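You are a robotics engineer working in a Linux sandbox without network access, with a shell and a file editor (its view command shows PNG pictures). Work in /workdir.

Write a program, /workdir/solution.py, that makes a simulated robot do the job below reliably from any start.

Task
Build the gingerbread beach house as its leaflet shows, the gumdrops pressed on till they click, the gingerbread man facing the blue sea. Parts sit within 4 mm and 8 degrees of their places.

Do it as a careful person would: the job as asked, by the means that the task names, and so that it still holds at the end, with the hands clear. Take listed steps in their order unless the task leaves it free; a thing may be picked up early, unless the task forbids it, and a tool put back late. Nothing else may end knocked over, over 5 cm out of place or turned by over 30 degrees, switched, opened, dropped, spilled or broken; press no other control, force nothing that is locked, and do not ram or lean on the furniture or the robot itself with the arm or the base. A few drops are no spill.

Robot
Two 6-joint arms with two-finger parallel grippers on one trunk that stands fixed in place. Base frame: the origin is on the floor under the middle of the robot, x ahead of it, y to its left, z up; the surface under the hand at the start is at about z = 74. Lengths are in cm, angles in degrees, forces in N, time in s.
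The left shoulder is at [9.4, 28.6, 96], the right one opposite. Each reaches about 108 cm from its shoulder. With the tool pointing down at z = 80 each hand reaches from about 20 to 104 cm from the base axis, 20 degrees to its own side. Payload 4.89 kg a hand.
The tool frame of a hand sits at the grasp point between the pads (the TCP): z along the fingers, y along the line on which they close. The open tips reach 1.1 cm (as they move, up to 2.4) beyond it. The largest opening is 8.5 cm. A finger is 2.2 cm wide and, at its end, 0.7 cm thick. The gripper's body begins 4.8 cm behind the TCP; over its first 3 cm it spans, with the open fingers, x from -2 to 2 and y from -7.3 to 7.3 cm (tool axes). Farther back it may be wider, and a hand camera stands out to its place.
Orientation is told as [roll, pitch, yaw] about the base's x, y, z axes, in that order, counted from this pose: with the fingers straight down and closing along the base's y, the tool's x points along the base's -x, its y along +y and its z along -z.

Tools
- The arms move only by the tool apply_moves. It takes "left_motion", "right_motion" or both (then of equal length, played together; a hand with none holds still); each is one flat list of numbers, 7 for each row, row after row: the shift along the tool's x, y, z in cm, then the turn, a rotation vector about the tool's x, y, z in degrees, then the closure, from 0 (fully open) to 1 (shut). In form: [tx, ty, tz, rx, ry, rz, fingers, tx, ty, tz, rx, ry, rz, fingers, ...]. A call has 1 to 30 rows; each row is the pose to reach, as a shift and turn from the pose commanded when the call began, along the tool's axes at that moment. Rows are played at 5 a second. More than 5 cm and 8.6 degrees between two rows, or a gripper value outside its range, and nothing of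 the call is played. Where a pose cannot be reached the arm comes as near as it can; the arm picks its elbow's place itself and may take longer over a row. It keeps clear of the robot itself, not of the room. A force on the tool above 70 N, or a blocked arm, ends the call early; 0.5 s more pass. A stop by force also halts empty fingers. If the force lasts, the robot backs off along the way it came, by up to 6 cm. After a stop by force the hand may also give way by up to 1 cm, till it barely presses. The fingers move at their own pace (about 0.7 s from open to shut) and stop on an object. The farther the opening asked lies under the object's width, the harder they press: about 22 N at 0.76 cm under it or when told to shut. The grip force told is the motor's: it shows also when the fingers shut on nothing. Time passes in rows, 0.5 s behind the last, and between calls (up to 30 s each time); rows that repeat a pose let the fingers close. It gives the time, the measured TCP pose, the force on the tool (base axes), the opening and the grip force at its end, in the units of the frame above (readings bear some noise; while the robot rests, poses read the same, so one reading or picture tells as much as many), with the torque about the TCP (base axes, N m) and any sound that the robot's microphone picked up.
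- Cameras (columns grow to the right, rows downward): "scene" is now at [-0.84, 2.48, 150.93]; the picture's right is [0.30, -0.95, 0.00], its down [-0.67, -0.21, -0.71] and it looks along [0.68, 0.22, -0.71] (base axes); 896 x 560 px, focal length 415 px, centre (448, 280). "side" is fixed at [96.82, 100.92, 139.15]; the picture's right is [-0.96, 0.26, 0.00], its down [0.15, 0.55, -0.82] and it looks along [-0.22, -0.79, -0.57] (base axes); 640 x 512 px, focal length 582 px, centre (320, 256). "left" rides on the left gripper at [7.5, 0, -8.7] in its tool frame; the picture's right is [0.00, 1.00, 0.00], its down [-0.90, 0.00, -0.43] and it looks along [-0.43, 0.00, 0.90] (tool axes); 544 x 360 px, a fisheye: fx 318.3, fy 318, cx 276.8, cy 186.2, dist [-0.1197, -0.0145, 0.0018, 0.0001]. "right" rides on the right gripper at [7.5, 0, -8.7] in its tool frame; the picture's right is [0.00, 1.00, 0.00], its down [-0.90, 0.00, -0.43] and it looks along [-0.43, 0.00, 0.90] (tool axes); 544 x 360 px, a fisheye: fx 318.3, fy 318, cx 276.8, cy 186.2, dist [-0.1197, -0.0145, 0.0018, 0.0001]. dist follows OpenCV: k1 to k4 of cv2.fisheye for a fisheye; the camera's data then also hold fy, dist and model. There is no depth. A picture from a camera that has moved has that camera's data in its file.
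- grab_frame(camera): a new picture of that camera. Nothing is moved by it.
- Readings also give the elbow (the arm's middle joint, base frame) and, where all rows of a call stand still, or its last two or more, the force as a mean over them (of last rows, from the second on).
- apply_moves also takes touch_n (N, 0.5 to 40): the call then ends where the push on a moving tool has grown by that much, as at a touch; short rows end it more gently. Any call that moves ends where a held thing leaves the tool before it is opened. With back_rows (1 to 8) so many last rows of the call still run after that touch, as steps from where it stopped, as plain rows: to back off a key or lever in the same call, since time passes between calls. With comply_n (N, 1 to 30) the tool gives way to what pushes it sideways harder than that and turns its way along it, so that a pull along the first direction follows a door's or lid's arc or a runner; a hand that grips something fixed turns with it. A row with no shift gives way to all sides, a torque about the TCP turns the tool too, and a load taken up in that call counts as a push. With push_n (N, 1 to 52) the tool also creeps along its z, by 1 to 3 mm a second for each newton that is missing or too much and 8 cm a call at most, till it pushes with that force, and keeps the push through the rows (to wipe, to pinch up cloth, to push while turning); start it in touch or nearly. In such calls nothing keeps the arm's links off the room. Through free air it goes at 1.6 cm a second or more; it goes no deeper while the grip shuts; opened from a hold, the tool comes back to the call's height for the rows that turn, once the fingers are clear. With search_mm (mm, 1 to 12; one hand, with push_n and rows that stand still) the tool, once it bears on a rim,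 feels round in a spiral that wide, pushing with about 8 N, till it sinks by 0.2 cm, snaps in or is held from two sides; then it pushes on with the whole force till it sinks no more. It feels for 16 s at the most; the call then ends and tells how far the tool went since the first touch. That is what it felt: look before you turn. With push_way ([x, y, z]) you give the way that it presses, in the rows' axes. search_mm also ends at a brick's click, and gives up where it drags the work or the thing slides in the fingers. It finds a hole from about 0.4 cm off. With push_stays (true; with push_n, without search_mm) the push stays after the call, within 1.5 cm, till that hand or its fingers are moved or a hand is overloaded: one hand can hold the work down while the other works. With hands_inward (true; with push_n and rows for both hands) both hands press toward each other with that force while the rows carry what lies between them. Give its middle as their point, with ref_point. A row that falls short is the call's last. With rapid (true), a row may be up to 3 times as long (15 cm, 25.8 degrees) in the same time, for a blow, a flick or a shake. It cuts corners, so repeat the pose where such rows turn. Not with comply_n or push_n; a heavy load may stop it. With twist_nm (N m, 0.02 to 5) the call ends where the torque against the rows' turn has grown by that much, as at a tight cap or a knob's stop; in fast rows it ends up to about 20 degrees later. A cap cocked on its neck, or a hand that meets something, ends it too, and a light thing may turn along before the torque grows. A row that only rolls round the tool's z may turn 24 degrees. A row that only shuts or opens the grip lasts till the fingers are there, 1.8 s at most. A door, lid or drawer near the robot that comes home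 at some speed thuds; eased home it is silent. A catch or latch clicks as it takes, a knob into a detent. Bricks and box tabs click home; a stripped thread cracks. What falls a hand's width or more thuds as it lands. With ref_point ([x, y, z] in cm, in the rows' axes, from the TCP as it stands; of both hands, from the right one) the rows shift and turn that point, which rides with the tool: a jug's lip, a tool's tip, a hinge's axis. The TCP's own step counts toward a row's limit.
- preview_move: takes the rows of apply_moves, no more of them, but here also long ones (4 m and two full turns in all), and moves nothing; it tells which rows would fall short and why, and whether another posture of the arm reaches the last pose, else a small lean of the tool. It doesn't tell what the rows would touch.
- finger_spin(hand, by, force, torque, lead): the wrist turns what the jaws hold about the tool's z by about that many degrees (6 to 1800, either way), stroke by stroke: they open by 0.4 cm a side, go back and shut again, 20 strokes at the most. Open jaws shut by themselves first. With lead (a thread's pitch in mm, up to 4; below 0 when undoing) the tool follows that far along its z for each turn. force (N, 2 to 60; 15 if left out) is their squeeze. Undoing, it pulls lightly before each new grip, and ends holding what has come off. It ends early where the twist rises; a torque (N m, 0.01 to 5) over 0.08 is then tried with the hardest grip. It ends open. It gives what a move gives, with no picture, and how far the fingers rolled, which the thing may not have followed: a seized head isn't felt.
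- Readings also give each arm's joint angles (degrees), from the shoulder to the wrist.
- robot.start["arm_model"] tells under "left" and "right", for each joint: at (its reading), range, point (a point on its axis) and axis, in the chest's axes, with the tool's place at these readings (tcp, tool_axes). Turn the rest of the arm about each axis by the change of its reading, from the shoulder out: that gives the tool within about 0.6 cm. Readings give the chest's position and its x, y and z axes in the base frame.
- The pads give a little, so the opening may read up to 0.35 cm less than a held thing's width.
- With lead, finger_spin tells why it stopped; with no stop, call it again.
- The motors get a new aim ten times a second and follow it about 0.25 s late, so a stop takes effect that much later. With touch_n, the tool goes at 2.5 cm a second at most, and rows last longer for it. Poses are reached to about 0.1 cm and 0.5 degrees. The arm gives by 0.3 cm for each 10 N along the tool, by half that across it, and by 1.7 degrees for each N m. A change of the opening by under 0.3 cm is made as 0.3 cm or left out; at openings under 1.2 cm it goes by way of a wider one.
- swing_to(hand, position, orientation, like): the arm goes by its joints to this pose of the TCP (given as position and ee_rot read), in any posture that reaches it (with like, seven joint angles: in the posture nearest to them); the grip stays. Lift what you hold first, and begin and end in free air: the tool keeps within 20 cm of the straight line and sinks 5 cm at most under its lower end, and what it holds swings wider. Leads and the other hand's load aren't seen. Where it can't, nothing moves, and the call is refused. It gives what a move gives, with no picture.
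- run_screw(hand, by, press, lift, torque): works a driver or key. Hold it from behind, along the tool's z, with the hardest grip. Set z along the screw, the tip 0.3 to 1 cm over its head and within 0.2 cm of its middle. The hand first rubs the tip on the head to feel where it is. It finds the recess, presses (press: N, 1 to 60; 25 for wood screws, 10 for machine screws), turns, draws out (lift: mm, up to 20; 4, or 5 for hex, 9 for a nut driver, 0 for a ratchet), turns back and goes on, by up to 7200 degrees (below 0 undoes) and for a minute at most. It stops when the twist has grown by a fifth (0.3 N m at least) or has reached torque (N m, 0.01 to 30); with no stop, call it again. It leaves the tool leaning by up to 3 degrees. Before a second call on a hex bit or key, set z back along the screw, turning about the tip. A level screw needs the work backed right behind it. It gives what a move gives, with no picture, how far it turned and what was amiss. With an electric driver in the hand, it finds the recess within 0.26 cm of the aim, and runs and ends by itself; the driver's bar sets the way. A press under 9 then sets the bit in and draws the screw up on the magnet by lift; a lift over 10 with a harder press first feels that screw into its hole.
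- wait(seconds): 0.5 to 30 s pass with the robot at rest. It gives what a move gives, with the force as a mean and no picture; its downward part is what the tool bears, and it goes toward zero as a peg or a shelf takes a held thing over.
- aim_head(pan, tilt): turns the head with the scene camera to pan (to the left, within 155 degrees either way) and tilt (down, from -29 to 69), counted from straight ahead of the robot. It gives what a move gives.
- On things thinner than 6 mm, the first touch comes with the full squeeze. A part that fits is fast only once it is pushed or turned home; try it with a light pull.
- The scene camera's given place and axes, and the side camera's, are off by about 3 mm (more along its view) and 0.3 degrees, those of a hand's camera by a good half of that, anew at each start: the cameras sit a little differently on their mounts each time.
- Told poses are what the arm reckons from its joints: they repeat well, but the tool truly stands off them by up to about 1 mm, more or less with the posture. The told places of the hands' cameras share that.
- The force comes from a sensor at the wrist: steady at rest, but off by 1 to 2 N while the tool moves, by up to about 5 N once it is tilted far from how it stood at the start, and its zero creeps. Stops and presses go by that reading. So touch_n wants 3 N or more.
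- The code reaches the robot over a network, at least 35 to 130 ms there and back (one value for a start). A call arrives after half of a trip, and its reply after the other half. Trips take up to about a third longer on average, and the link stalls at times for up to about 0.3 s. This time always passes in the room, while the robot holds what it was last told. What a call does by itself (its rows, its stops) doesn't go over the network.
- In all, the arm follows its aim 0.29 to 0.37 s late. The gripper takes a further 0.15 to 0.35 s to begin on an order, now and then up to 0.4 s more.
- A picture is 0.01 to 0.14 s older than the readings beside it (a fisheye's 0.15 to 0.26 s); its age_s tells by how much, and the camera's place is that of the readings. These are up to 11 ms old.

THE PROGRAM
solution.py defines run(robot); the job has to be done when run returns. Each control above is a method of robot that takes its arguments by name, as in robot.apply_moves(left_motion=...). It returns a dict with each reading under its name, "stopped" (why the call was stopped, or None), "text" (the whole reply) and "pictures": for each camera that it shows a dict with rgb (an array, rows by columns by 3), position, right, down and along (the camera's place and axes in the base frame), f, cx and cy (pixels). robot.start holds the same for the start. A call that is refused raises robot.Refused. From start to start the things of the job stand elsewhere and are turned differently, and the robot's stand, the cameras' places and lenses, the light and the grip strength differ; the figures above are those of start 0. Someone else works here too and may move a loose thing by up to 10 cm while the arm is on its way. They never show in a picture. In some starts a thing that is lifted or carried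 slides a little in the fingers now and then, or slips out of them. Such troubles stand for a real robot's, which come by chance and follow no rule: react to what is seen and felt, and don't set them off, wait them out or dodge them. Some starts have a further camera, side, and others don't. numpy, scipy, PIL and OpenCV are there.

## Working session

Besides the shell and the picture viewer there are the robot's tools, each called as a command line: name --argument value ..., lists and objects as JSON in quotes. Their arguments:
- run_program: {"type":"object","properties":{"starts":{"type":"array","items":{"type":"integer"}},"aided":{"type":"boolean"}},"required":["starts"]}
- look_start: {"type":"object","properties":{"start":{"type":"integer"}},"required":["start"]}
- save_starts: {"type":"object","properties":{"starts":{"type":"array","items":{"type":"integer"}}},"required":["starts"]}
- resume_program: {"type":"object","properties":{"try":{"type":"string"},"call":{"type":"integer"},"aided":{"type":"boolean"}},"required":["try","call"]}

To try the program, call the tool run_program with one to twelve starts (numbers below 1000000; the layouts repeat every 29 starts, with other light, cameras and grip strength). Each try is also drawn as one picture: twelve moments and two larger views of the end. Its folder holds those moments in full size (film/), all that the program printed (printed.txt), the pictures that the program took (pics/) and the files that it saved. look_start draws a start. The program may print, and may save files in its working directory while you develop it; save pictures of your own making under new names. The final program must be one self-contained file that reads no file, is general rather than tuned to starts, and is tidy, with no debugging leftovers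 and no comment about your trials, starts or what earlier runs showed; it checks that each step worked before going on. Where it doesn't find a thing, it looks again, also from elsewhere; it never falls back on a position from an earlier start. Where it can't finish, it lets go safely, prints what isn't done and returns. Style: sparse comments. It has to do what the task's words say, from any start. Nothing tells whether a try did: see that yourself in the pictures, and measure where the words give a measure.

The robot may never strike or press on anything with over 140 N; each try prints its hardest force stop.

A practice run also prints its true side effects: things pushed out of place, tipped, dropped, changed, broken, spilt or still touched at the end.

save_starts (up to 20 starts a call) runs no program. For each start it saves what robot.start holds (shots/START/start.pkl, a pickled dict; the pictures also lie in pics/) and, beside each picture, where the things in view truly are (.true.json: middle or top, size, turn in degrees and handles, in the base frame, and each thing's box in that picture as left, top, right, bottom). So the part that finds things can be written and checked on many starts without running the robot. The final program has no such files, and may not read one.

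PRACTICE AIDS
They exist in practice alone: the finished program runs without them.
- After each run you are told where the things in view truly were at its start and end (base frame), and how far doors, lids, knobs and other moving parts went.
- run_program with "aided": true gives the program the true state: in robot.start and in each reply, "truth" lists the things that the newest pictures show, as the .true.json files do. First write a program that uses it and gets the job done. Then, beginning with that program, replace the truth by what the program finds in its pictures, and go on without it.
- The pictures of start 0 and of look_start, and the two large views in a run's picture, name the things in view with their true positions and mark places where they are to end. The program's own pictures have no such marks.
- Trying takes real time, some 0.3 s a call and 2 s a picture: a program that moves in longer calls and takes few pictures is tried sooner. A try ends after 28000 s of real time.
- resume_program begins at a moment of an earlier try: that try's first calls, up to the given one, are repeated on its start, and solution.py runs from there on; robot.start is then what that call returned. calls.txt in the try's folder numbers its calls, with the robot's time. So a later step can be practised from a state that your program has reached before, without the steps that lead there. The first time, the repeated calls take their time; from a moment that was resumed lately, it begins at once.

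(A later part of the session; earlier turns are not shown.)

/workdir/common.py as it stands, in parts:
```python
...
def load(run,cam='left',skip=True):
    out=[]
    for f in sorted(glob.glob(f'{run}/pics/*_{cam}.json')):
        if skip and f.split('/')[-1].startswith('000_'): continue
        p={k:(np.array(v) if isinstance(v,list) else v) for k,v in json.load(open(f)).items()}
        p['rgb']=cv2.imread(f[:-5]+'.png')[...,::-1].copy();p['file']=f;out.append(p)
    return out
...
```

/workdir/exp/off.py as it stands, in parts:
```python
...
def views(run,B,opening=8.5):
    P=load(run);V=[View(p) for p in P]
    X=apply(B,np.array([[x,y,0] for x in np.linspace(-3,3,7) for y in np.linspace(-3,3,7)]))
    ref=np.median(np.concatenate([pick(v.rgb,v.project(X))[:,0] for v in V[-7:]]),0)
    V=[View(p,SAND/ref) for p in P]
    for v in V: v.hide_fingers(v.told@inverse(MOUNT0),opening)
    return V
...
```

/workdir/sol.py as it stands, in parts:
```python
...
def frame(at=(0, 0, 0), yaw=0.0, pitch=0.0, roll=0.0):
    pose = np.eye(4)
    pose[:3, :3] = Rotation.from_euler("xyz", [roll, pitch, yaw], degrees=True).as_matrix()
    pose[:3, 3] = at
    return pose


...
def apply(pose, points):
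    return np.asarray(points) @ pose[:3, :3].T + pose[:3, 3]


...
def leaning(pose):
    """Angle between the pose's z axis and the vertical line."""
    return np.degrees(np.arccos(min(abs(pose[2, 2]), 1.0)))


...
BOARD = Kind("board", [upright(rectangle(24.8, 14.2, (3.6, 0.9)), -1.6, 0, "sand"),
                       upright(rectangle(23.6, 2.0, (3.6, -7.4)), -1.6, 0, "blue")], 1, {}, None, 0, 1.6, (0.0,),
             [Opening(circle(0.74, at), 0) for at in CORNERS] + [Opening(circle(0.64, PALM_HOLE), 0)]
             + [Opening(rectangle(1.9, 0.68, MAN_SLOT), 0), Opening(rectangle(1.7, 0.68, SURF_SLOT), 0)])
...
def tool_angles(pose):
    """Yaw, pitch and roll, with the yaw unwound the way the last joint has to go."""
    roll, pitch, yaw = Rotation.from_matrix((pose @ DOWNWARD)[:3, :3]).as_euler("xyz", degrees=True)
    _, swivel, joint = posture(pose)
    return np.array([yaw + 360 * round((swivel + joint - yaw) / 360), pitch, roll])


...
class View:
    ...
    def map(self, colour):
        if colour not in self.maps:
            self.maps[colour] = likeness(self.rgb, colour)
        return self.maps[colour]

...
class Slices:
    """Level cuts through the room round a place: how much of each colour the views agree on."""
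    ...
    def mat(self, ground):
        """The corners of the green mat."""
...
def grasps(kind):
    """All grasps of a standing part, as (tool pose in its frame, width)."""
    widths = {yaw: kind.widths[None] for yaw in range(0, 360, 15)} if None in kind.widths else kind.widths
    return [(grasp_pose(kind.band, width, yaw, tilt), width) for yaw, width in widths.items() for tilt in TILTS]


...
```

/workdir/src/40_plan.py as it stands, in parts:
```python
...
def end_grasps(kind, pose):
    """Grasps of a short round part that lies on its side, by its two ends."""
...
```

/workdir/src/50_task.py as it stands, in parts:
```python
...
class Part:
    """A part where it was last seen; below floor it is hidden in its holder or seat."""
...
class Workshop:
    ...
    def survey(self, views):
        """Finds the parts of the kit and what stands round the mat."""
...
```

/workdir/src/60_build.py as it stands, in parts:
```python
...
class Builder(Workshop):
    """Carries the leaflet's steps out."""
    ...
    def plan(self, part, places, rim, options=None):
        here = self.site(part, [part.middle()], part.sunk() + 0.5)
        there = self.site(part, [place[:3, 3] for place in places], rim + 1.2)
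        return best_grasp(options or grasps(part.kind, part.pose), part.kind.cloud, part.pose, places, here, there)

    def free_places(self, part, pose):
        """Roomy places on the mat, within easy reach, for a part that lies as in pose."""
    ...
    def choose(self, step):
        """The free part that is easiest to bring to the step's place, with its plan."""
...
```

```bash
cd /workdir && cat src/60_build.py; cat exp/log.py exp/run1.py exp/fake.py exp/off.py exp/t8.py build.py common.py
```

```text
# ---------------------------------------------------------------- building

PECKS = [(0, 0), (0.13, 0), (-0.13, 0), (0.07, 0.12), (-0.07, -0.12), (-0.07, 0.12), (0.07, -0.12), (0.26, 0), (-0.26, 0),
         (0.2, 0.13), (-0.2, -0.13), (-0.2, 0.13), (0.2, -0.13), (0, 0.24), (0, -0.24), (0.4, 0), (-0.4, 0)]


class Builder(Workshop):
    """Carries the leaflet's steps out."""

    def base_of(self, step):
        return next((part for part in self.parts if part.kind is step.base and part.step), None)

    def frame_of(self, step):
        """The board's frame as the part that carries this step tells it."""
        base = self.base_of(step)
        if base is None:
            return self.board
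        if base.kind is DECK:
            told = base.pose @ inverse(base.step.place)
            return frame((*told[:2, 3], self.board[2, 3]), heading(self.board) + (heading(told) - heading(self.board) + 90) % 180 - 90)
        top = (0, 0, base.kind.top)
        return shifted(self.board, (apply(base.pose, top) - apply(self.board @ base.step.place, top)) * [1, 1, 0])

    # ---- planning

    def plan(self, part, places, rim, options=None):
        here = self.site(part, [part.middle()], part.sunk() + 0.5)
        there = self.site(part, [place[:3, 3] for place in places], rim + 1.2)
        return best_grasp(options or grasps(part.kind, part.pose), part.kind.cloud, part.pose, places, here, there)

    def free_places(self, part, pose):
        """Roomy places on the mat, within easy reach, for a part that lies as in pose."""
        kind = part.kind
        rest = kind.rests()[0 if pose[2, 2] > 0.6 else -1]
        if pose[2, 2] <= 0.6:
            rest = rest @ frame(yaw=np.degrees(np.arctan2(pose[2, 0], pose[2, 1])))
        tree = cKDTree(self.things(part)[:, :2])
        outline = kind.cloud[::len(kind.cloud) // 60 + 1]
        grid = itertools.product(*(np.arange(lo, hi, 2.5) for lo, hi in zip(self.mat.min(0), self.mat.max(0))))
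        rated = []
        for spot in (spot for spot in grid if outside_by(self.mat, np.array(spot)) < -2):
            for yaw in range(0, 360, 30):
                place = frame((*spot, self.ground), yaw) @ rest
                points = apply(place, outline)
                room = min(tree.query(points[:, :2])[0].min(), 2 - outside_by(self.mat, points).max(), 4.0)
                far = np.linalg.norm(place[:2, 3] - SHOULDER[:2])
                if room > 0.8:
                    rated.append((max(far - 80, 0) / 8 + np.linalg.norm(place[:2, 3] - pose[:2, 3]) / 25 - room, place))
        return [place for _, place in sorted(rated, key=lambda entry: entry[0])[:36]]

    # ---- handling

    def fetch(self, part, grasp, width):
        """Looks closely at a part, grips it and lifts it clear."""
        hand, kind = self.hand, part.kind
        over = apply(grasp, [(0, 0, tip_depth(width))])[0]
        over = ((over - kind.cloud) @ grasp[:3, 2])[np.linalg.norm(kind.cloud - over, axis=1) < 4].max()
        hand.opening = max(width + SPARE, 3.5)
        hover = within_reach(backed(part.pose @ grasp, over + 3))
        views = [self.look_from(self.beside(hover))]
        self.travel(hover)
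        views.append(self.snap())
        level = leaning(part.pose) < 2
        pose, share = refine(kind.shapes, part.pose, views, freedom((0.3, 0.3, 0.1), (0.2, 0.2, 2) if level else 3),
                             0.35, frame(part.middle()), part.floor)
        log('relook', share, agreement(kind, pose, views[-1], part.floor), part.share, pose[:3, 3] - part.pose[:3, 3], rotation_vector(pose @ inverse(part.pose)))
        if min(share, agreement(kind, pose, views[-1], part.floor)) < 0.68 * part.share:
            part.lost = True
            raise Setback(f"the {kind.name} is not where it was")
        part.pose, goal = pose, pose @ grasp
        hand.opening = width + SPARE
        self.go(between(hand.pose, backed(goal, over + 0.8), 1.5) + [backed(goal, over + 0.8)])
        hand.follow([backed(goal, by) for by in np.arange(over + 0.3, 0, -0.5)] + [goal] * 2, touch_n=5)
        log('at grasp', (goal - hand.pose)[:3, 3])
        if difference(hand.pose, goal)[0] < 0.35:
            hand.grip(max(width - kind.squeeze, 0))
        if not (hand.holds() and abs(hand.width - width + 0.1) < 0.3) or hand.stopped:
            part.lost = True
            raise Setback(f"the fingers missed the {kind.name}")
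        self.held, self.in_hand = part, inverse(hand.pose) @ part.pose
        self.in_hand[1, 3] = inverse(grasp)[1, 3]
        log.watch = kind.name
        top = shifted(hand.pose, (part.sunk() + 0.5) * UP)
        part.floor, clear = 0.0, within_reach(backed(top, BACK))
        self.go(between(hand.pose, top, 0.6) + between(top, clear, 1.5))

    def hover_over(self, place, rim):
        """Carries the held part over its place and measures anew how it sits in the fingers."""
        kind = self.held.kind
        self.travel(within_reach(backed(shifted(place @ inverse(self.in_hand), (rim + 1.2) * UP), BACK)))
        view = self.snap()
        if kind.girth > 2:
            carried = view.told @ inverse(self.mount)
            pose, share = refine(kind.shapes, carried @ self.in_hand, [view], freedom((0.3, 0.08, 0.3), (0.7, 3, 0.7)),
                                 0.6, carried @ frame((0, 0, 2)))
            log('in hand', share, (inverse(carried) @ pose - self.in_hand)[:3, 3], rotation_vector(inverse(carried) @ pose @ inverse(self.in_hand)))
            if share > 0.55:
                self.in_hand = inverse(carried) @ pose
        return view

    def lower(self, place, rim):
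        """Feels the held part down into its place; gives how far short it stopped, or None on the rim."""
        hand = self.hand
        seat = place @ inverse(self.in_hand)
        ahead = unit(np.cross(seat[:3, 1], UP))
        entered = max(min(rim, 2.4) - 0.35, 0.3) if rim else np.inf

        def sink(offset, start, end, step, first=()):
            heights = np.linspace(start, end, int((start - end) / step) + 2)
            hand.follow([*first] + [shifted(seat, offset + height * UP) for height in heights], touch_n=4)
            self.check_hold()
            return hand.pose[2, 3] - seat[2, 3]

        self.go(between(hand.pose, shifted(seat, (rim + 1.2) * UP), 0.5), touch_n=6)
        short, blocks = sink(0, rim + 1.0, rim + 0.3, 0.25), 0
        for along, across in PECKS:
            offset = along * ahead + across * np.cross(UP, ahead)
            if along or across:
                raised, before = shifted(hand.pose, 0.4 * UP), short
                short = sink(offset, short + 0.4, -0.4, 0.2, [raised, raised])
                blocks += short > before + 0.2
                short = min(short, before) if short > before + 0.2 else short
            elif not hand.stopped:
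                short = sink(offset, short, -0.4 * (rim > 0 or self.held.kind is not RIDGE), 0.2)
            log('short', (along, across), short, (hand.pose - seat)[:2, 3])
            if short < entered or blocks >= 2:
                return short
        self.go(between(hand.pose, shifted(seat, (rim + 1.2) * UP), 0.5))
        return None

    def release(self, place, floor):
        hand, part = self.hand, self.held
        tips = apply(hand.pose, (0, 0, tip_depth(hand.width)))
        part.pose, part.floor, self.held = place, floor, None
        log.watch = None
        cloud = part.cloud()
        over = ((tips - cloud) @ hand.pose[:3, 2])[np.linalg.norm(cloud - tips, axis=1) < 4].max(initial=0)
        hand.grip(hand.width + 0.1 + SPARE)
        clear = backed(hand.pose, over + 3)
        self.go([within_reach(pose) for pose in between(hand.pose, clear, 1.2) + [clear] * 2])

    def put_aside(self):
        """Puts the held part back in its holder or down on the mat."""
        part = self.held
        pose = self.hand.pose @ self.in_hand
        for places, rim in (([] if part.home is None else [part.home @ turn for turn in turns(part.kind)], HOLDER),
                            (self.free_places(part, pose), 0)):
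            if places:
                site = self.site(part, [place[:3, 3] for place in places], rim + 1.2)
                cost, place = min(((site.cost(place @ inverse(self.in_hand), self.hand.width + SPARE), place) for place in places),
                                  key=lambda entry: entry[0])
                if cost < np.inf and self.set_down(place, rim):
                    return
        raise Trouble(f"there is no place to put the {part.kind.name} down")

    def set_down(self, place, rim):
        self.hover_over(place, rim)
        if self.lower(place, rim) is None:
            return False
        self.release(place, self.as_packed(self.held.kind)[1] if rim else 0.0)
        return True

    def press(self, part, forces):
        """Presses on a part's top with the shut fingers, harder till it clicks; gives how high it then stands."""
        hand = self.hand
        top = apply(part.pose, (0, 0, part.kind.top))
        site = self.site(part, [top], 1.5)
        poses = [tool(top, yaw, tilt) @ frame((0, 0, -tip_depth(0))) for yaw in range(-180, 180, 15) for tilt in TILTS[:7]]
        goal = min(poses, key=lambda pose: site.cost(pose, 0.0) + np.linalg.norm(tool_angles(pose) - tool_angles(hand.pose)) / 90)
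        hand.opening = 0.0
        self.travel(shifted(goal, (part.sunk() + 1.5 if len(forces) == 1 else 2.0) * UP))
        hand.move(shifted(goal, -0.4 * UP), step=0.25, touch_n=4)
        for force in forces:
            if hand.stopped is None and force == forces[0] or "snap" in hand.heard:
                break
            hand.push_down(force)
        height = hand.pose[2, 3] - goal[2, 3]
        log('pressed', height, hand.heard)
        hand.opening = 3.5
        self.go(between(hand.pose, shifted(hand.pose, UP), 0.5)[:2] + [within_reach(shifted(hand.pose, up * UP)) for up in (2.5, 4, 4, 4)])
        return height

    def inspect(self, part, place):
        """Fits a placed part in two views; gives the share found and how far it is off its place."""
        kind = part.kind
        views = [self.snap(), self.look_from(self.beside(self.hand.pose))]
        pose, share = refine(kind.shapes, place, views, freedom(0.4, (3, 3, 3 if kind.symmetry else 0)), 0.5,
                             frame(apply(place, kind.middle)), part.floor)
        shift, turn = np.linalg.norm(apply(pose, kind.middle) - apply(place, kind.middle)), difference(place, pose)[1]
        log('placed', share, (apply(pose, kind.middle) - apply(place, kind.middle)) @ self.board[:3, :3], rotation_vector(pose @ inverse(place)) @ self.board[:3, :3])
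        if share > 0.6:
            part.pose, part.share = pose, share
        return share, shift, turn

    # ---- the steps

    def choose(self, step):
        """The free part that is easiest to bring to the step's place, with its plan."""
        for part in [part for part in self.parts if part.lost]:
            self.search(part.kind, part)
        if not any(part.kind is step.kind and not part.step for part in self.parts):
            self.search(step.kind)
        places = [shifted(self.frame_of(step) @ step.place, step.drop * UP) @ turn for turn in turns(step.kind)]
        plans = [(part, self.plan(part, places, step.rim)) for part in self.parts if part.kind is step.kind and not part.step]
        return min(plans, key=lambda entry: entry[1][0])

    def rearrange(self, part):
        """Moves a part that cannot go straight to its place into its holder or onto a free spot."""
        kind = part.kind
        tries = [(self.free_places(part, part.pose), 0, grasps(kind, part.pose) + end_grasps(kind, part.pose))]
        if part.home is not None and leaning(part.pose) > 45:
            tries.insert(0, ([part.home @ turn for turn in turns(kind) + [frame(yaw=180)]], HOLDER, None))
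        for places, rim, options in tries:
            _, grasp, width, place = self.plan(part, places, rim, options) if places else (0, None, 0, None)
            if grasp is not None:
                log('\nSTEP rearrange', kind.name, unkit(part.middle()), unkit(place[:3, 3]), tool_angles(part.pose @ grasp), tool_angles(place @ grasp))
                self.fetch(part, grasp, width)
                if not self.set_down(place, rim):
                    raise Setback(f"the {kind.name} did not go into its holder")
                return
        raise Trouble(f"the {kind.name} cannot be gripped where it lies")

    def attempt(self, step):
        """Tries a step once; tells whether it is done."""
        kind = step.kind
        part, (cost, grasp, width, place) = self.choose(step)
        if grasp is None:
            self.rearrange(part)
            return False
        log('\nSTEP', kind.name, cost, unkit(part.pose[:3, 3]), tool_angles(part.pose @ grasp), tool_angles(place @ grasp))
        self.fetch(part, grasp, width)
        self.hand.heard = ""
        view = self.hover_over(place, step.rim)
        if step.base is BOARD:
            board, share = refine(BOARD.openings, self.board, [view], freedom((0.05, 0.05, 0), (0, 0, 0.1)), 0.25, frame(place[:3, 3]))
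            log('board again', share, (board @ inverse(self.board) @ place - place)[:3, 3])
            if share > 0.4:
                place = board @ inverse(self.board) @ place
        short = self.lower(place, step.rim)
        if short is None:
            raise Setback(f"the {kind.name} did not go into its place")
        place = shifted(place, -step.drop * UP)
        self.release(place, place[2, 3] + kind.cloud[:, 2].min() + step.rim * (step.base is BOARD or kind is GABLE) * (kind is not DECK) - 0.01)
        if kind in (RED_DROP, GREEN_DROP):
            self.press(part, (12, 18, 26, 36, 48))
        elif step.rim and abs(short) > 0.3:
            self.press(part, (6,))
        self.inspect(part, place)
        part.step = step
        return True

    def recover(self):
        """Frees the hand after a setback."""
        hand = self.hand
        if self.held:
            hand.move(within_reach(shifted(hand.pose, 2 * UP)), step=0.5, touch_n=8)
            self.check_hold()
            self.put_aside()
        else:
            hand.grip(max(hand.opening, hand.width + SPARE))
            hand.move(within_reach(backed(hand.pose, 4)), step=1.0)

    def build(self):
        self.survey(self.find_board())
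        for step in STEPS:
            upset = False
            for _ in range(7):
                try:
                    if upset:
                        self.recover()
                    upset = False
                    if self.attempt(step):
                        break
                except Setback as why:
                    print(f"Trying again: {why}.")
                    log('SETBACK', why)
                    upset = True
            else:
                raise Trouble(f"the {step.kind.name} would not go into its place")


import time,traceback
LOG=open('log.txt','w')
def fmt(x):
    if isinstance(x,(list,tuple)) and x and all(isinstance(a,(float,np.floating)) for a in x): x=np.array(x)
    return str((np.round(x,2)+0.).tolist()).replace(' ','') if isinstance(x,(np.ndarray,np.floating,float)) else str(x)
def log(*a):
    LOG.write(' '.join(map(fmt,a))+'\n');LOG.flush()
log.watch=None
def kit(u,v,z):
    k=np.sqrt(.5);return np.array([80-k*u+k*v,25-k*u-k*v,z])
def unkit(X):
    k=np.sqrt(.5);X=np.asarray(X,float);return np.stack([-k*(X[...,0]-80)-k*(X[...,1]-25),k*(X[...,0]-80)-k*(X[...,1]-25),X[...,2]],-1)
class Spy:
    def __init__(s,r):
        s.r=r;s.start=r.start;s.Refused=r.Refused;s.n=0;s.truth=r.start.get('truth',[]);s.t0=time.time();s.pics=0
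    def __getattr__(s,k):
        def f(**kw):
            o=getattr(s.r,k)(**kw);s.n+=1
            T=o.get('truth') or []
            if T: s.truth=T
            if k=='grab_frame':
                s.pics+=1;log(f'  #{s.n} pic',kw['camera'],s.pics);return o
            side='right' if 'right_motion' in kw else 'left'
            rows=len(kw.get(side+'_motion',[]))//7;x=''
            if log.watch and T:
                roll,pitch,yaw=o[side+'_ee_rot'];P=frame(o[side+'_position'],yaw,pitch,roll)@DOWNWARD
                C=[t for t in T if log.watch.split()[-1] in t['name']]
                if C:
                    t=min(C,key=lambda t:np.linalg.norm(t['centre']-P[:3,3]));x=f"held {fmt(apply(inverse(P),t['centre']))} y{t['yaw']-round(yaw):.0f} t{t['tilt']}"
            st=o['stopped'] or ''
            st='TOUCH'+st.split()[3] if 'changed by as much' in st else st[:90]
            log(f'  #{s.n} t{o["clock"]:.0f}/{time.time()-s.t0:.0f}',side[0]*(side=='right')+str(rows),''.join(f'{a[0]}{b}' for a,b in kw.items() if 'motion' not in a and a!='push_way'),unkit(o[side+'_position']),'F',np.round(o.get(side+'_mean force',o[side+'_force']),1),'w',o[side+'_grip_width'],o[side+'_finger_force'],st,'HEARD '+str(o['heard']) if 'heard' in o else '',x)
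            return o
        return f
def run(robot):
    robot=Spy(robot);b=Builder(robot)
    try: b.build()
    except Trouble as e: log('TROUBLE',e);print('TROUBLE',e)
    except Exception: log(traceback.format_exc());raise
    b.travel(tool((60,25,105),-45));robot.grab_frame(camera='scene')
    for t in robot.truth: log('END',t['name'],unkit(t['centre'])-[-5.55,9.32,0],t['yaw'],t['tilt'])
# planner dry run on saved detections
import sys,os;sys.path.insert(0,'/workdir');sys.path.insert(0,'/workdir/exp')
from off import *
import solution as S
cal=pickle.load(open('exp/cal.pkl','rb'))
K={k.name:k for k,_,_ in S.STEPS}
for s in map(int,sys.argv[1:]):
    b=S.Builder.__new__(S.Builder);b.board,fix=cal[s];b.ground=b.board[2,3]-1.6
    b.parts=[S.Part(K[n],P) for n,P in pickle.load(open(f'exp/found{s}.pkl','rb'))]
    b.fixed=[apply(b.board,BOARD.cloud)]+[apply(p.pose,p.kind.holder) for p in b.parts if p.kind.holder is not None]
    V=views(f'runs/008_start{s}',b.board)
    for v in V: v.pose=v.told@fix
    c=b.board@frame((4,-9.3,0));b.mat=Slices(V,c,84,48).mat(b.ground);b.map_surroundings(Slices(V,c,110,74,1.0));out=[];t=time.time()
    for kind,place,depth in S.STEPS:
        (cost,g,w,goal),p=min([(b.plan(p,place,depth),p) for p in b.parts if p.kind is kind and p.place is None],key=lambda e:e[0][0])
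        if g is None: out.append(kind.name+' NONE');goal=b.board@place
        else: out.append(f"{kind.name[:5]} {cost:.1f} {np.round(tool_angles(p.pose@g)[:2]).astype(int).tolist()}>{np.round(tool_angles(goal@g)[:2]).astype(int).tolist()}")
        if kind is S.MAN and os.environ.get('DBG'):
            for t_ in (20,32,38,44,50):
              for yw in (0,180):
                G=S.grasp_pose(kind.band,.6,yw,t_*(1 if yw else -1));print(t_,yw,np.round(np.min([S.clearances(shifted(b.board@place@G,l*UP),1.8,b.obstacles(p)) for l in (0,1.5,3,5,7.5)],0),1),np.round(S.clearances(p.pose@G,1.8,b.obstacles(p)),1),np.round(posture(b.board@place@G)))
        p.pose=goal;p.place=place
    print(s,len(b.surroundings),round(time.time()-t),' | '.join(out))
import sys,pickle,glob,json,time;sys.path.insert(0,'/workdir')
import common as cm
from common import kit,unkit,load,tile,save
from sol import *
np.set_printoptions(suppress=True,linewidth=200)
MOUNT0=frame((7.51,0,-8.75));MOUNT0[:3,:3]=np.array([[0,1,0],[-.9026,0,-.4305],[-.4305,0,.9026]]).T
def truth(s):
    T={}
    for f in glob.glob(f'shots/{s%29}/pics/*.true.json'):
        for t in json.load(open(f))['things']: T[(t['name'],tuple(t['centre']))]=t
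    return list(T.values())
def views(run,B,opening=8.5):
    P=load(run);V=[View(p) for p in P]
    X=apply(B,np.array([[x,y,0] for x in np.linspace(-3,3,7) for y in np.linspace(-3,3,7)]))
    ref=np.median(np.concatenate([pick(v.rgb,v.project(X))[:,0] for v in V[-7:]]),0)
    V=[View(p,SAND/ref) for p in P]
    for v in V: v.hide_fingers(v.told@inverse(MOUNT0),opening)
    return V
def draw(v,items,half=None,scale=3,reach=.2):
    im=np.clip(v.rgb,0,255).astype(np.uint8);im[v.usable==0]=im[v.usable==0]//2+30
    im=cv2.resize(im,None,fx=scale,fy=scale,interpolation=cv2.INTER_CUBIC)
    for shapes,T in items:
        X,m,s,w,bl=edge_offsets(v,shapes,T,reach)
        if not len(X): continue
        for a,b,k,z in zip(v.project(X),v.project(X+m*s[:,None]),w,bl):
            cv2.circle(im,tuple(np.round((a+.5)*scale-.5).astype(int).tolist()),1,(255,0,255) if k>0 else (255,255,255) if z else (0,0,255),-1)
            if k>0: cv2.circle(im,tuple(np.round((b+.5)*scale-.5).astype(int).tolist()),1,(0,255,255),-1)
    if half:
        c=(v.project(items[0][1][:3,3]+[0,0,half[1]])+.5)*scale;im=cv2.getRectSubPix(im,(half[0]*2,half[0]*2),tuple(c.tolist()))
    return im
from off import *
import re
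KIND={s.kind.name:s.kind for s in STEPS};R={}
def loadrun(run):
    L=open(run+'/log.txt').read().split('\n');b=[l for l in L if l.startswith('board [')][0];v=eval(b[6:].replace('] ','],').replace(' [',',[').replace(',,',','))
    B=frame(v[0],v[1]);V=[View(cm.pic(run,n)) for n in range(2,9)]
    X=apply(B,np.insert(np.mgrid[-3:3:0.5,-3:3:0.5].reshape(2,-1).T,2,0,1));bal=SAND/np.median([pick(w.rgb,w.project(X)) for w in V],axis=(0,1,2))
    f0=json.load(open(run+'/pics/000_left.json'))
    for w in V: w.rgb*=bal;w.hide_fingers(w.told@inverse(MOUNT0),8.5)
    B,fix,_=calibrate(B,V)
    def view(n,width):
        w=View(cm.pic(run,n),bal);w.pose=w.told@fix;w.tool=w.told@inverse(MOUNT0);w.hide_fingers(w.tool,width);return w
    return L,B,view
if __name__=='__main__':
  for s in (119,125,127):
    run=f'runs/009_start{s}';L,B,view=loadrun(run);g=B[2,3]-1.6
    F=[(KIND[m[1]],frame(kit(*eval(m[2])),float(m[3]))) for l in L for m in [re.match(r'found (.*) \S+ (\[.*\]) (\S+)',l)] if m]
    for i,blk in enumerate('\n'.join(L).split('\nSTEP ')[1:]):
        st=STEPS[i];k=st.kind;at=kit(*eval(re.search(r'\[.*?\]',blk)[0]));P=min((f[1] for f in F if f[0] is k),key=lambda P:np.linalg.norm(P[:3,3]-at))
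        pics=list(map(int,re.findall(r'pic left (\d+)',blk)));V=[view(n,3.5) for n in pics[:2]]
        fl=g+1.3 if k.holder is not None and k is not RIDGE else 0
        Q,a=refine(k.shapes,P,V,freedom((.3,.3,.1),(.3,.3,2)),.35,floor=fl);sh=[refine(k.shapes,Q,[v],freedom(0,0),.16,floor=fl)[1] for v in V]
        off=max(refine(k.shapes,shifted(P,d),V[1:],freedom((.3,.3,.1),(.3,.3,2)),.35,floor=fl)[1] for d in [2*frame(yaw=y)[:3,0] for y in range(0,360,45)])
        T=B@st.place;w=view(pics[-1],min(k.widths.values())+1.2);fl=B[2,3]+(0 if st.base is not DECK else FLOOR)
        if k is PALM: T=T
        Z,c=refine(k.shapes,T,[w],freedom((.3,.3,.2),2),.35,floor=fl);up=refine(k.shapes,shifted(T,max(min(st.rim,2.5),.8)*UP),[w],freedom((.1,.1,.1),1),.35,floor=fl)[1]
        R.setdefault(k.name,[]).append([a,*sh,off,*(Q-P)[:3,3],c,up,*(inverse(B)@Z-st.place)[:3,3]])
  for k,r in R.items():
    r=np.array(r);print(f'{k[:9]:9}','look min',r[:,:3].min(0).round(2),'wrong max',r[:,3].max().round(2),'d',abs(r[:,4:7]).max(0).round(2),'| placed',r[:,7].min().round(2),np.median(r[:,7]).round(2),'high',r[:,8].max().round(2),'d',abs(r[:,9:]).max(0).round(2))
import sys,glob
# usage: build.py [extra files...]; 'upto=NN' limits the modules
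upto=99;extra=[];out='solution.py'
for a in sys.argv[1:]:
    if a.startswith('upto='): upto=int(a[5:])
    elif a.startswith('out='): out=a[4:]
    else: extra.append(a)
fs=[f for f in sorted(glob.glob('src/[0-9]*.py')) if int(f[4:6])<=upto]
open(out,'w').write((''.join(open(f).read() for f in fs+extra)).rstrip()+'\n')
import numpy as np, cv2, pickle, json, glob
def project(p,X):
    X=np.asarray(X,float)-np.asarray(p['position'])
    x=X@np.asarray(p['right']);y=X@np.asarray(p['down']);z=X@np.asarray(p['along'])
    if p.get('model')=='fisheye':
        r=np.hypot(x,y);t=np.arctan2(r,z);k=p['dist'];t2=t*t
        s=t*(1+t2*(k[0]+t2*(k[1]+t2*(k[2]+t2*k[3]))))/np.maximum(r,1e-9)
        return np.stack([p['f']*x*s+p['cx'],p['fy']*y*s+p['cy']],-1)
    return np.stack([p['f']*x/z+p['cx'],p['f']*y/z+p['cy']],-1)
def ortho(p,c,yaw,w,h,z,res):
    a=np.radians(yaw);u=np.array([np.cos(a),np.sin(a),0]);v=np.array([-np.sin(a),np.cos(a),0])
    i,j=np.meshgrid(np.arange(int(w*res)),np.arange(int(h*res)))
    X=np.array([c[0],c[1],z])+((i+.5)/res-w/2)[...,None]*u+(h/2-(j+.5)/res)[...,None]*v
    m=project(p,X).astype(np.float32)
    return cv2.remap(p['rgb'],m[...,0],m[...,1],cv2.INTER_CUBIC)
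def start(s): return pickle.load(open(f'shots/{s}/start.pkl','rb'))
def save(n,im): cv2.imwrite(n,im[...,::-1])
from scipy.spatial.transform import Rotation as Rot
R0=np.diag([-1.,1,-1])
def rot(v): return Rot.from_rotvec(np.asarray(v,float),degrees=True).as_matrix()
def rotvec(R): return Rot.from_matrix(R).as_rotvec(degrees=True)
def rz(a): return rot([0,0,a])
def tool(yaw,tilt=0): return rz(yaw)@rot([0,-tilt,0])@R0
def kit(u,v,z):
    k=np.sqrt(.5);return np.array([80-k*u+k*v,25-k*u-k*v,z])
def unkit(X):
    k=np.sqrt(.5);X=np.asarray(X,float);return np.stack([-k*(X[...,0]-80)-k*(X[...,1]-25),k*(X[...,0]-80)-k*(X[...,1]-25),X[...,2]],-1)
def camR(p):
    M=np.stack([p['right'],p['down'],p['along']],1);U,_,V=np.linalg.svd(M);return U@V
def plane(p,o,a,b,w,h,res):
    i,j=np.meshgrid(np.arange(int(w*res)),np.arange(int(h*res)))
    X=np.asarray(o,float)+((i+.5)/res-w/2)[...,None]*np.asarray(a)+(h/2-(j+.5)/res)[...,None]*np.asarray(b)
    m=project(p,X).astype(np.float32)
    return cv2.remap(np.ascontiguousarray(p['rgb']),m[...,0],m[...,1],cv2.INTER_CUBIC)
def grid(im,w,h,res,step=1.0):
    im=im.copy();o=im.copy()
    for x in np.arange(-np.floor(w/2/step)*step,w/2,step):
        c=int(round((x+w/2)*res));cv2.line(o,(c,0),(c,im.shape[0]),(0,255,255),1);cv2.putText(im,f'{x:g}',(c+2,12),0,.4,(255,0,255),1)
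    for y in np.arange(-np.floor(h/2/step)*step,h/2,step):
        c=int(round((h/2-y)*res));cv2.line(o,(0,c),(im.shape[1],c),(0,255,255),1);cv2.putText(im,f'{y:g}',(2,c-2),0,.4,(255,0,255),1)
    return cv2.addWeighted(im,.7,o,.3,0)
def corr(p,c):
    R=camR(p);q=dict(p);q['position']=p['position']+R@c[:3];R=R@rot(c[3:6]);q['right'],q['down'],q['along']=R.T;return q
U=kit(1,0,0)-kit(0,0,0);V=kit(0,1,0)-kit(0,0,0);Z=np.array([0,0,1.])
def load(run,cam='left',skip=True):
    out=[]
    for f in sorted(glob.glob(f'{run}/pics/*_{cam}.json')):
        if skip and f.split('/')[-1].startswith('000_'): continue
        p={k:(np.array(v) if isinstance(v,list) else v) for k,v in json.load(open(f)).items()}
        p['rgb']=cv2.imread(f[:-5]+'.png')[...,::-1].copy();p['file']=f;out.append(p)
    return out
def tile(ims,n):
    ims=list(ims);ims+=[np.zeros_like(ims[0])]*(-len(ims)%n)
    return np.vstack([np.hstack(ims[i:i+n]) for i in range(0,len(ims),n)])
def picfile(run,n):
    f=[x for x in sorted(glob.glob(f'{run}/pics/*.png'),key=lambda x:int(x.split('/')[-1].split('_')[0])) if not x.split('/')[-1].startswith('000_')]
    return f[n-1]
def pic(run,n):
    f=picfile(run,n);p={k:(np.array(v) if isinstance(v,list) else v) for k,v in json.load(open(f[:-4]+'.json')).items()}
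    p['rgb']=cv2.imread(f)[...,::-1].copy();p['file']=f;return p
```

```bash
cd /workdir && cat > exp/fake.py <<'EOF'
# survey + planner dry run on saved pictures
import sys,os;sys.path.insert(0,'/workdir');sys.path.insert(0,'/workdir/exp')
from off import *
import sol as S
def fmt(x):
    if isinstance(x,(list,tuple)) and x and all(isinstance(a,(float,np.floating)) for a in x): x=np.array(x)
    return str((np.round(x,2)+0.).tolist()).replace(' ','') if isinstance(x,(np.ndarray,np.floating,float)) else str(x)
def lg(*a):
    if os.environ.get('V') or a[0]=='icing': print(' '.join(map(fmt,a)))
S.log=lg;S.unkit=unkit
cal=pickle.load(open('exp/cal.pkl','rb'))
K={s.kind.name:s.kind for s in S.STEPS}
def builder(s,fresh=False):
    b=S.Builder.__new__(S.Builder);b.board,fix=cal[s];b.ground=b.board[2,3]-1.6;b.held=None
    b.parts=[];b.fixed=[apply(b.board,BOARD.cloud)];f=f'exp/state{s}.pkl'
    if os.path.exists(f) and not fresh:
        P,b.fixed,b.mat,b.clutter=pickle.load(open(f,'rb'));b.parts=[S.Part(K[n],p,sh,fl) for n,p,sh,fl in P];return b
    V=views(f'runs/008_start{s}',b.board)
    for v in V: v.pose=v.told@fix
    c=b.board@frame((4,-9.3,0));c[2,3]=b.ground
    b.mat=Slices(V,c,84,48).mat(b.ground)
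    sides=np.roll(b.mat,-1,0)-b.mat;L=np.linalg.norm(sides,axis=1);long=sides[L.argmax()]
    c=frame((*b.mat.mean(0),b.ground),np.degrees(np.arctan2(long[1],long[0])))
    if c[0,1]<0: c=c@frame(yaw=180)
    b.scan_mat=lambda v:(Slices(V,c,L.max()+14,L.min()+14),L.max(),L.min())
    b.survey(V)
    pickle.dump(([(p.kind.name,p.pose,p.share,p.floor) for p in b.parts],b.fixed,b.mat,b.clutter),open(f,'wb'));return b
if __name__=='__main__':
  for s in map(int,sys.argv[1:]):
    t=time.time();b=builder(s,os.environ.get('F'));out=[];print(s,'survey',round(time.time()-t),len(b.parts),'minshare',round(min(p.share for p in b.parts),2),[(p.kind.name[:5],round(leaning(p.pose))) for p in b.parts if leaning(p.pose)>3]);t=time.time()
    for st in S.STEPS:
        p,(cost,g,w,goal)=b.choose(st);kind=st.kind
        if g is None:
            pl=b.free_places(p,p.pose);c2,g2,_,goal2=b.plan(p,pl,0,S.grasps(kind,p.pose)+S.end_grasps(kind,p.pose))
            out.append(kind.name+f' NONE({c2:.1f})');goal=b.board@st.place
        else: out.append(f"{kind.name[:4]} {cost:.1f} {np.round(tool_angles(p.pose@g)[:2]).astype(int).tolist()}>{np.round(tool_angles(goal@g)[:2]).astype(int).tolist()}".replace(', ',','))
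        p.pose=goal;p.step=st;p.floor=0
    print(s,len(b.clutter),round(time.time()-t),' | '.join(out))
EOF
python3 build.py out=sol.py && python3 build.py exp/log.py exp/run1.py && V=1 F=1 timeout 550 python3 exp/fake.py 121
```

```text
sightings deck [(0.18, 0.61), (0.0, 0.04), (0.0, 0.05), (0.0, 0.09)]
found deck 0.61 [-23.91,12.89,75.03] -33.1 0.01
sightings roof [(0.32, 0.7), (0.3, 0.69), (0.02, 0.41), (0.01, 0.34), (0.0, 0.08)]
found roof 0.7 [-12.79,-10.15,74.9] -54.03 0.01
found roof 0.69 [5.31,-10.08,74.87] -97.36 0.0
sightings palm top [(0.16, 0.62), (0.0, 0.04)]
found palm top 0.62 [29.57,11.14,74.87] -115.91 0.0
sightings gable [(0.22, 0.78), (0.01, 0.19), (0.16, 0.75), (0.01, 0.19), (0.0, 0.14)]
found gable 0.78 [-28.23,-3.89,75.99] -134.93 0.01
found gable 0.75 [-28.21,0.68,76.03] -135.04 0.01
sightings wall [(0.4, 0.82), (0.3, 0.82), (0.0, 0.13), (0.01, 0.19), (0.0, 0.15)]
found wall 0.82 [-28.27,-8.47,74.9] -134.91 0.01
found wall 0.82 [-28.27,-13.05,74.77] -134.87 0.0
sightings surfboard [(0.28, 0.8), (0.0, 0.04), (0.01, 0.26), (0.01, 0.19)]
found surfboard 0.8 [18.78,-5.89,74.92] -134.9 0.0
sightings palm trunk [(0.18, 0.74), (0.01, 0.28), (0.02, 0.34), (0.01, 0.26)]
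found palm trunk 0.74 [28.79,2.3,74.85] -135.11 0.01
sightings gingerbread man [(0.27, 0.72), (0.01, 0.23), (0.01, 0.22), (0.0, 0.17)]
icing [0.35,0.0]
found gingerbread man 0.72 [27.49,-5.88,76.01] -134.81 0.0
sightings stilt [(0.44, 0.82), (0.44, 0.85), (0.4, 0.8), (0.42, 0.83), (0.01, 0.21), (0.0, 0.14), (0.0, 0.12)]
found stilt 0.85 [20.59,-12.71,74.84] -134.84 0.0
found stilt 0.82 [15.78,-12.71,74.8] -134.92 0.0
found stilt 0.83 [25.39,-12.71,74.8] -134.89 0.0
found stilt 0.8 [30.19,-12.69,74.79] -135.1 0.0
sightings ridge [(0.24, 0.7), (0.01, 0.28), (0.02, 0.33), (0.02, 0.32)]
found ridge 0.7 [-19.5,-9.46,76.19] -45.08 0.0
sightings red gumdrop [(0.6, 0.9), (0.49, 0.85)]
found red gumdrop 0.9 [22.09,7.74,74.89] -135.1 0.0
found red gumdrop 0.85 [-19.78,-17.61,74.8] -142.95 87.57
sightings green gumdrop [(0.56, 0.85), (0.38, 0.73)]
found green gumdrop 0.85 [14.5,4.63,74.89] -135.18 0.0
found green gumdrop 0.73 [32.1,-8.37,74.92] -134.9 0.0
121 survey 32 20 minshare 0.61 [('red g', 88)]
121 3568 24 stil 0.5 [-15,-14]>[0,-14] | stil 0.1 [0,0]>[0,0] | stil 0.0 [-15,0]>[-15,0] | stil 0.1 [-15,0]>[0,0] | deck 3.6 [147,26]>[-135,26] | gree 0.5 [-30,-14]>[0,-14] | red  0.1 [-30,0]>[0,0] | gree 0.0 [-15,0]>[-15,0] | red  6.8 [-53,-34]>[73,58] | gabl 0.9 [45,-14]>[45,-14] | gabl 1.5 [45,-20]>[45,-20] | wall 1.5 [45,0]>[-45,0] | wall 0.7 [45,0]>[-45,0] | roof 1.4 [6,-26]>[18,5] | roof 1.0 [-7,20]>[45,-15] | ridg 0.6 [-45,-8]>[-45,-8] | palm 0.0 [-30,0]>[-15,0] | palm 0.5 [-101,0]>[-30,0] | ging 10.4 [-135,56]>[-135,56] | surf 1.6 [45,8]>[45,8]
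```

```bash
cd /workdir && (F=1 OMP_NUM_THREADS=1 python3 exp/fake.py 116 117 118 119 120 122 > v/fakeA.txt 2>&1 & F=1 OMP_NUM_THREADS=1 python3 exp/fake.py 123 124 125 126 127 > v/fakeB.txt 2>&1; wait); cat v/fakeA.txt v/fakeB.txt | sed -E 's/stil [^|]*\| //g'
```

```text
icing [0.35,0.0]
116 survey 36 20 minshare 0.56 [('red g', 37)]
116 3707 28 deck 4.6 [-146,32]>[135,32] | gree 0.5 [-15,-14]>[0,-14] | red  0.0 [-15,0]>[0,0] | gree 0.8 [-30,8]>[75,8] | red  1.2 [-54,-23]>[0,14] | gabl 0.9 [45,-14]>[45,-14] | gabl 1.5 [45,-20]>[45,-20] | wall 1.5 [45,0]>[-45,0] | wall 0.7 [45,0]>[-45,0] | roof 1.4 [0,-26]>[5,0] | roof 1.0 [15,14]>[15,-16] | ridg 0.6 [-45,-8]>[-45,-8] | palm 0.0 [-31,0]>[-15,0] | palm 0.1 [-24,0]>[-15,0] | ging 10.4 [-134,56]>[-135,56] | surf 1.6 [46,8]>[45,8]
icing [0.35,0.01]
117 survey 35 20 minshare 0.54 []
117 3661 26 deck 5.5 [-135,38]>[-135,38] | gree 0.5 [15,-14]>[0,-14] | red  0.0 [0,0]>[0,0] | gree 0.0 [-15,0]>[-15,0] | red  0.4 [45,0]>[0,0] | gabl 0.9 [45,-14]>[45,-14] | gabl 1.5 [45,-20]>[45,-20] | wall 1.5 [45,0]>[-45,0] | wall 0.7 [45,0]>[-45,0] | roof 1.4 [15,-26]>[18,5] | roof 1.0 [16,14]>[15,-16] | ridg 0.6 [-45,-8]>[-45,-8] | palm 0.0 [-31,0]>[-15,0] | palm 0.1 [-18,0]>[0,0] | ging 10.4 [-135,56]>[-135,56] | surf 1.7 [46,8]>[45,8]
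icing [0.35,0.0]
118 survey 32 20 minshare 0.53 [('green', 34)]
118 3811 27 deck 5.5 [-139,38]>[135,38] | gree 1.2 [124,18]>[0,-14] | red  0.0 [-15,0]>[0,0] | gree 1.7 [-180,-20]>[-15,-20] | red  0.2 [-45,0]>[0,0] | gabl 0.9 [45,-14]>[45,-14] | gabl 1.5 [45,-20]>[45,-20] | wall 1.5 [45,0]>[-45,0] | wall 0.7 [45,0]>[-45,0] | roof 1.4 [0,-26]>[6,0] | roof 1.1 [-23,20]>[45,-15] | ridg 0.6 [-45,-8]>[-45,-8] | palm 0.0 [-30,0]>[-15,0] | palm 0.1 [-17,0]>[0,0] | ging 10.4 [-135,56]>[-135,56] | surf 1.6 [44,8]>[45,8]
icing [0.28,0.0]
119 survey 34 20 minshare 0.65 []
119 3377 26 deck 5.6 [-135,38]>[-135,38] | gree 0.5 [0,-14]>[0,-14] | red  0.0 [0,0]>[0,0] | gree 0.1 [-15,0]>[-15,0] | red  0.1 [-45,0]>[0,0] | gabl 0.9 [45,-14]>[45,-14] | gabl 1.5 [45,-20]>[45,-20] | wall 1.5 [45,0]>[-45,0] | wall 0.7 [45,0]>[-45,0] | roof 1.4 [0,-26]>[5,0] | roof 1.0 [15,14]>[14,-16] | ridg 0.6 [-45,-8]>[-45,-8] | palm 0.0 [-30,0]>[-15,0] | palm 0.1 [-30,0]>[0,0] | ging 10.4 [-135,56]>[-135,56] | surf 1.6 [45,8]>[45,8]
icing [0.38,0.0]
120 survey 37 20 minshare 0.55 []
120 4211 25 deck 5.7 [-156,38]>[-135,38] | gree 0.7 [-45,-14]>[0,-14] | red  0.3 [-60,0]>[0,0] | gree 1.2 [-150,-14]>[-15,-14] | red  0.6 [-135,0]>[0,0] | gabl 0.9 [45,-14]>[45,-14] | gabl 1.5 [45,-20]>[45,-20] | wall 1.5 [45,0]>[-45,0] | wall 0.7 [45,0]>[-45,0] | roof 1.4 [0,-26]>[5,0] | roof 1.2 [-38,20]>[45,-15] | ridg 0.6 [-45,-8]>[-45,-8] | palm 0.0 [-30,0]>[-15,0] | palm 0.1 [5,0]>[-15,0] | ging 10.4 [-134,56]>[-135,56] | surf 1.6 [46,8]>[45,8]
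icing [0.37,0.0]
122 survey 34 20 minshare 0.61 []
122 3671 24 deck 4.7 [-135,32]>[-135,32] | gree 0.5 [15,-14]>[0,-14] | red  0.1 [15,0]>[0,0] | gree 3.7 [-15,-8]>[0,-8] | red  0.2 [60,0]>[0,0] | gabl 0.8 [45,-14]>[45,-14] | gabl 1.4 [45,-20]>[45,-20] | wall 1.1 [45,0]>[-45,0] | wall 1.0 [45,0]>[-45,0] | roof 1.2 [15,-26]>[18,5] | roof 1.2 [-45,20]>[45,-15] | ridg 0.5 [-45,0]>[-45,0] | palm 0.0 [-15,0]>[0,0] | palm 0.1 [-1,0]>[-15,0] | ging 10.5 [-135,56]>[-135,56] | surf 1.6 [44,8]>[45,8]
icing [0.36,0.0]
123 survey 34 20 minshare 0.57 []
123 4022 30 deck 5.5 [-135,38]>[-135,38] | gree 0.5 [0,-14]>[0,-14] | red  0.0 [-15,0]>[0,0] | gree 0.2 [-30,0]>[-15,0] | red  0.2 [-15,0]>[0,0] | gabl 0.9 [45,-14]>[45,-14] | gabl 1.5 [45,-20]>[45,-20] | wall 1.5 [45,0]>[-45,0] | wall 0.7 [45,0]>[-45,0] | roof 1.4 [0,-26]>[5,0] | roof 1.0 [15,14]>[14,-16] | ridg 0.6 [-45,-8]>[-45,-8] | palm 0.0 [-31,0]>[-15,0] | palm 0.1 [-30,0]>[0,0] | ging 10.4 [-134,56]>[-135,56] | surf 1.6 [45,8]>[45,8]
icing [0.35,0.0]
124 survey 40 20 minshare 0.53 [('green', 90)]
124 3650 24 deck 4.5 [164,32]>[135,32] | gree 1.0 [-105,-14]>[0,-14] | red  0.1 [0,0]>[0,0] | gree 7.7 [-15,-26]>[-120,64] | red gumdrop NONE(inf) | gabl 0.9 [45,-14]>[45,-14] | gabl 1.5 [45,-20]>[45,-20] | wall 1.5 [45,0]>[-45,0] | wall 0.7 [45,0]>[-45,0] | roof 1.4 [15,-26]>[18,5] | roof 1.2 [-58,20]>[45,-15] | ridg 0.6 [-45,-8]>[-45,-8] | palm 0.0 [-30,0]>[-15,0] | palm 0.3 [-68,0]>[0,0] | ging 10.4 [-134,56]>[-135,56] | surf 1.6 [45,8]>[45,8]
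icing [0.36,0.0]
125 survey 37 20 minshare 0.57 []
125 3930 27 deck 5.6 [-135,38]>[-135,38] | gree 0.5 [0,-14]>[0,-14] | red  0.0 [0,0]>[0,0] | gree 6.9 [-15,0]>[-15,0] | red  0.0 [-15,0]>[0,0] | gabl 0.9 [45,-14]>[45,-14] | gabl 1.5 [45,-20]>[45,-20] | wall 1.5 [45,0]>[-45,0] | wall 0.7 [45,0]>[-45,0] | roof 1.4 [0,-26]>[5,0] | roof 1.0 [17,20]>[30,-14] | ridg 0.6 [-45,-8]>[-45,-8] | palm 0.0 [-30,0]>[-15,0] | palm 0.1 [-32,0]>[-15,0] | ging 10.4 [-135,56]>[-135,56] | surf 1.6 [46,8]>[45,8]
icing [0.36,0.0]
126 survey 36 20 minshare 0.6 [('red g', 90)]
126 4022 23 deck 5.5 [-135,38]>[-135,38] | gree 3.9 [0,38]>[105,38] | red  0.0 [-15,0]>[0,0] | gree 8.7 [-180,50]>[90,50] | red  6.6 [-93,-32]>[78,58] | gabl 0.9 [45,-14]>[45,-14] | gabl 1.5 [45,-20]>[45,-20] | wall 1.5 [45,0]>[-45,0] | wall 0.7 [45,0]>[-45,0] | roof 1.4 [18,-26]>[5,0] | roof 1.3 [60,14]>[15,-16] | ridg 0.6 [-45,-8]>[-45,-8] | palm 0.0 [-30,0]>[-15,0] | palm 0.1 [-4,0]>[-15,0] | ging 10.4 [-134,56]>[-135,56] | surf 1.6 [46,8]>[45,8]
icing [0.33,0.0]
127 survey 35 20 minshare 0.54 []
127 3664 26 deck 6.9 [-142,44]>[135,44] | gree 0.6 [-30,-14]>[0,-14] | red  0.0 [0,0]>[0,0] | gree 0.1 [-15,0]>[-15,0] | red  0.1 [30,0]>[0,0] | gabl 0.9 [45,-14]>[45,-14] | gabl 1.5 [45,-20]>[45,-20] | wall 1.5 [45,0]>[-45,0] | wall 0.7 [45,0]>[-45,0] | roof 1.4 [15,-26]>[18,5] | roof 1.1 [37,14]>[15,-16] | ridg 0.6 [-45,-8]>[-45,-8] | palm 0.0 [-30,0]>[-15,0] | palm 0.1 [-29,0]>[0,0] | ging 10.4 [-135,56]>[-135,56] | surf 1.6 [45,8]>[45,8]
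```

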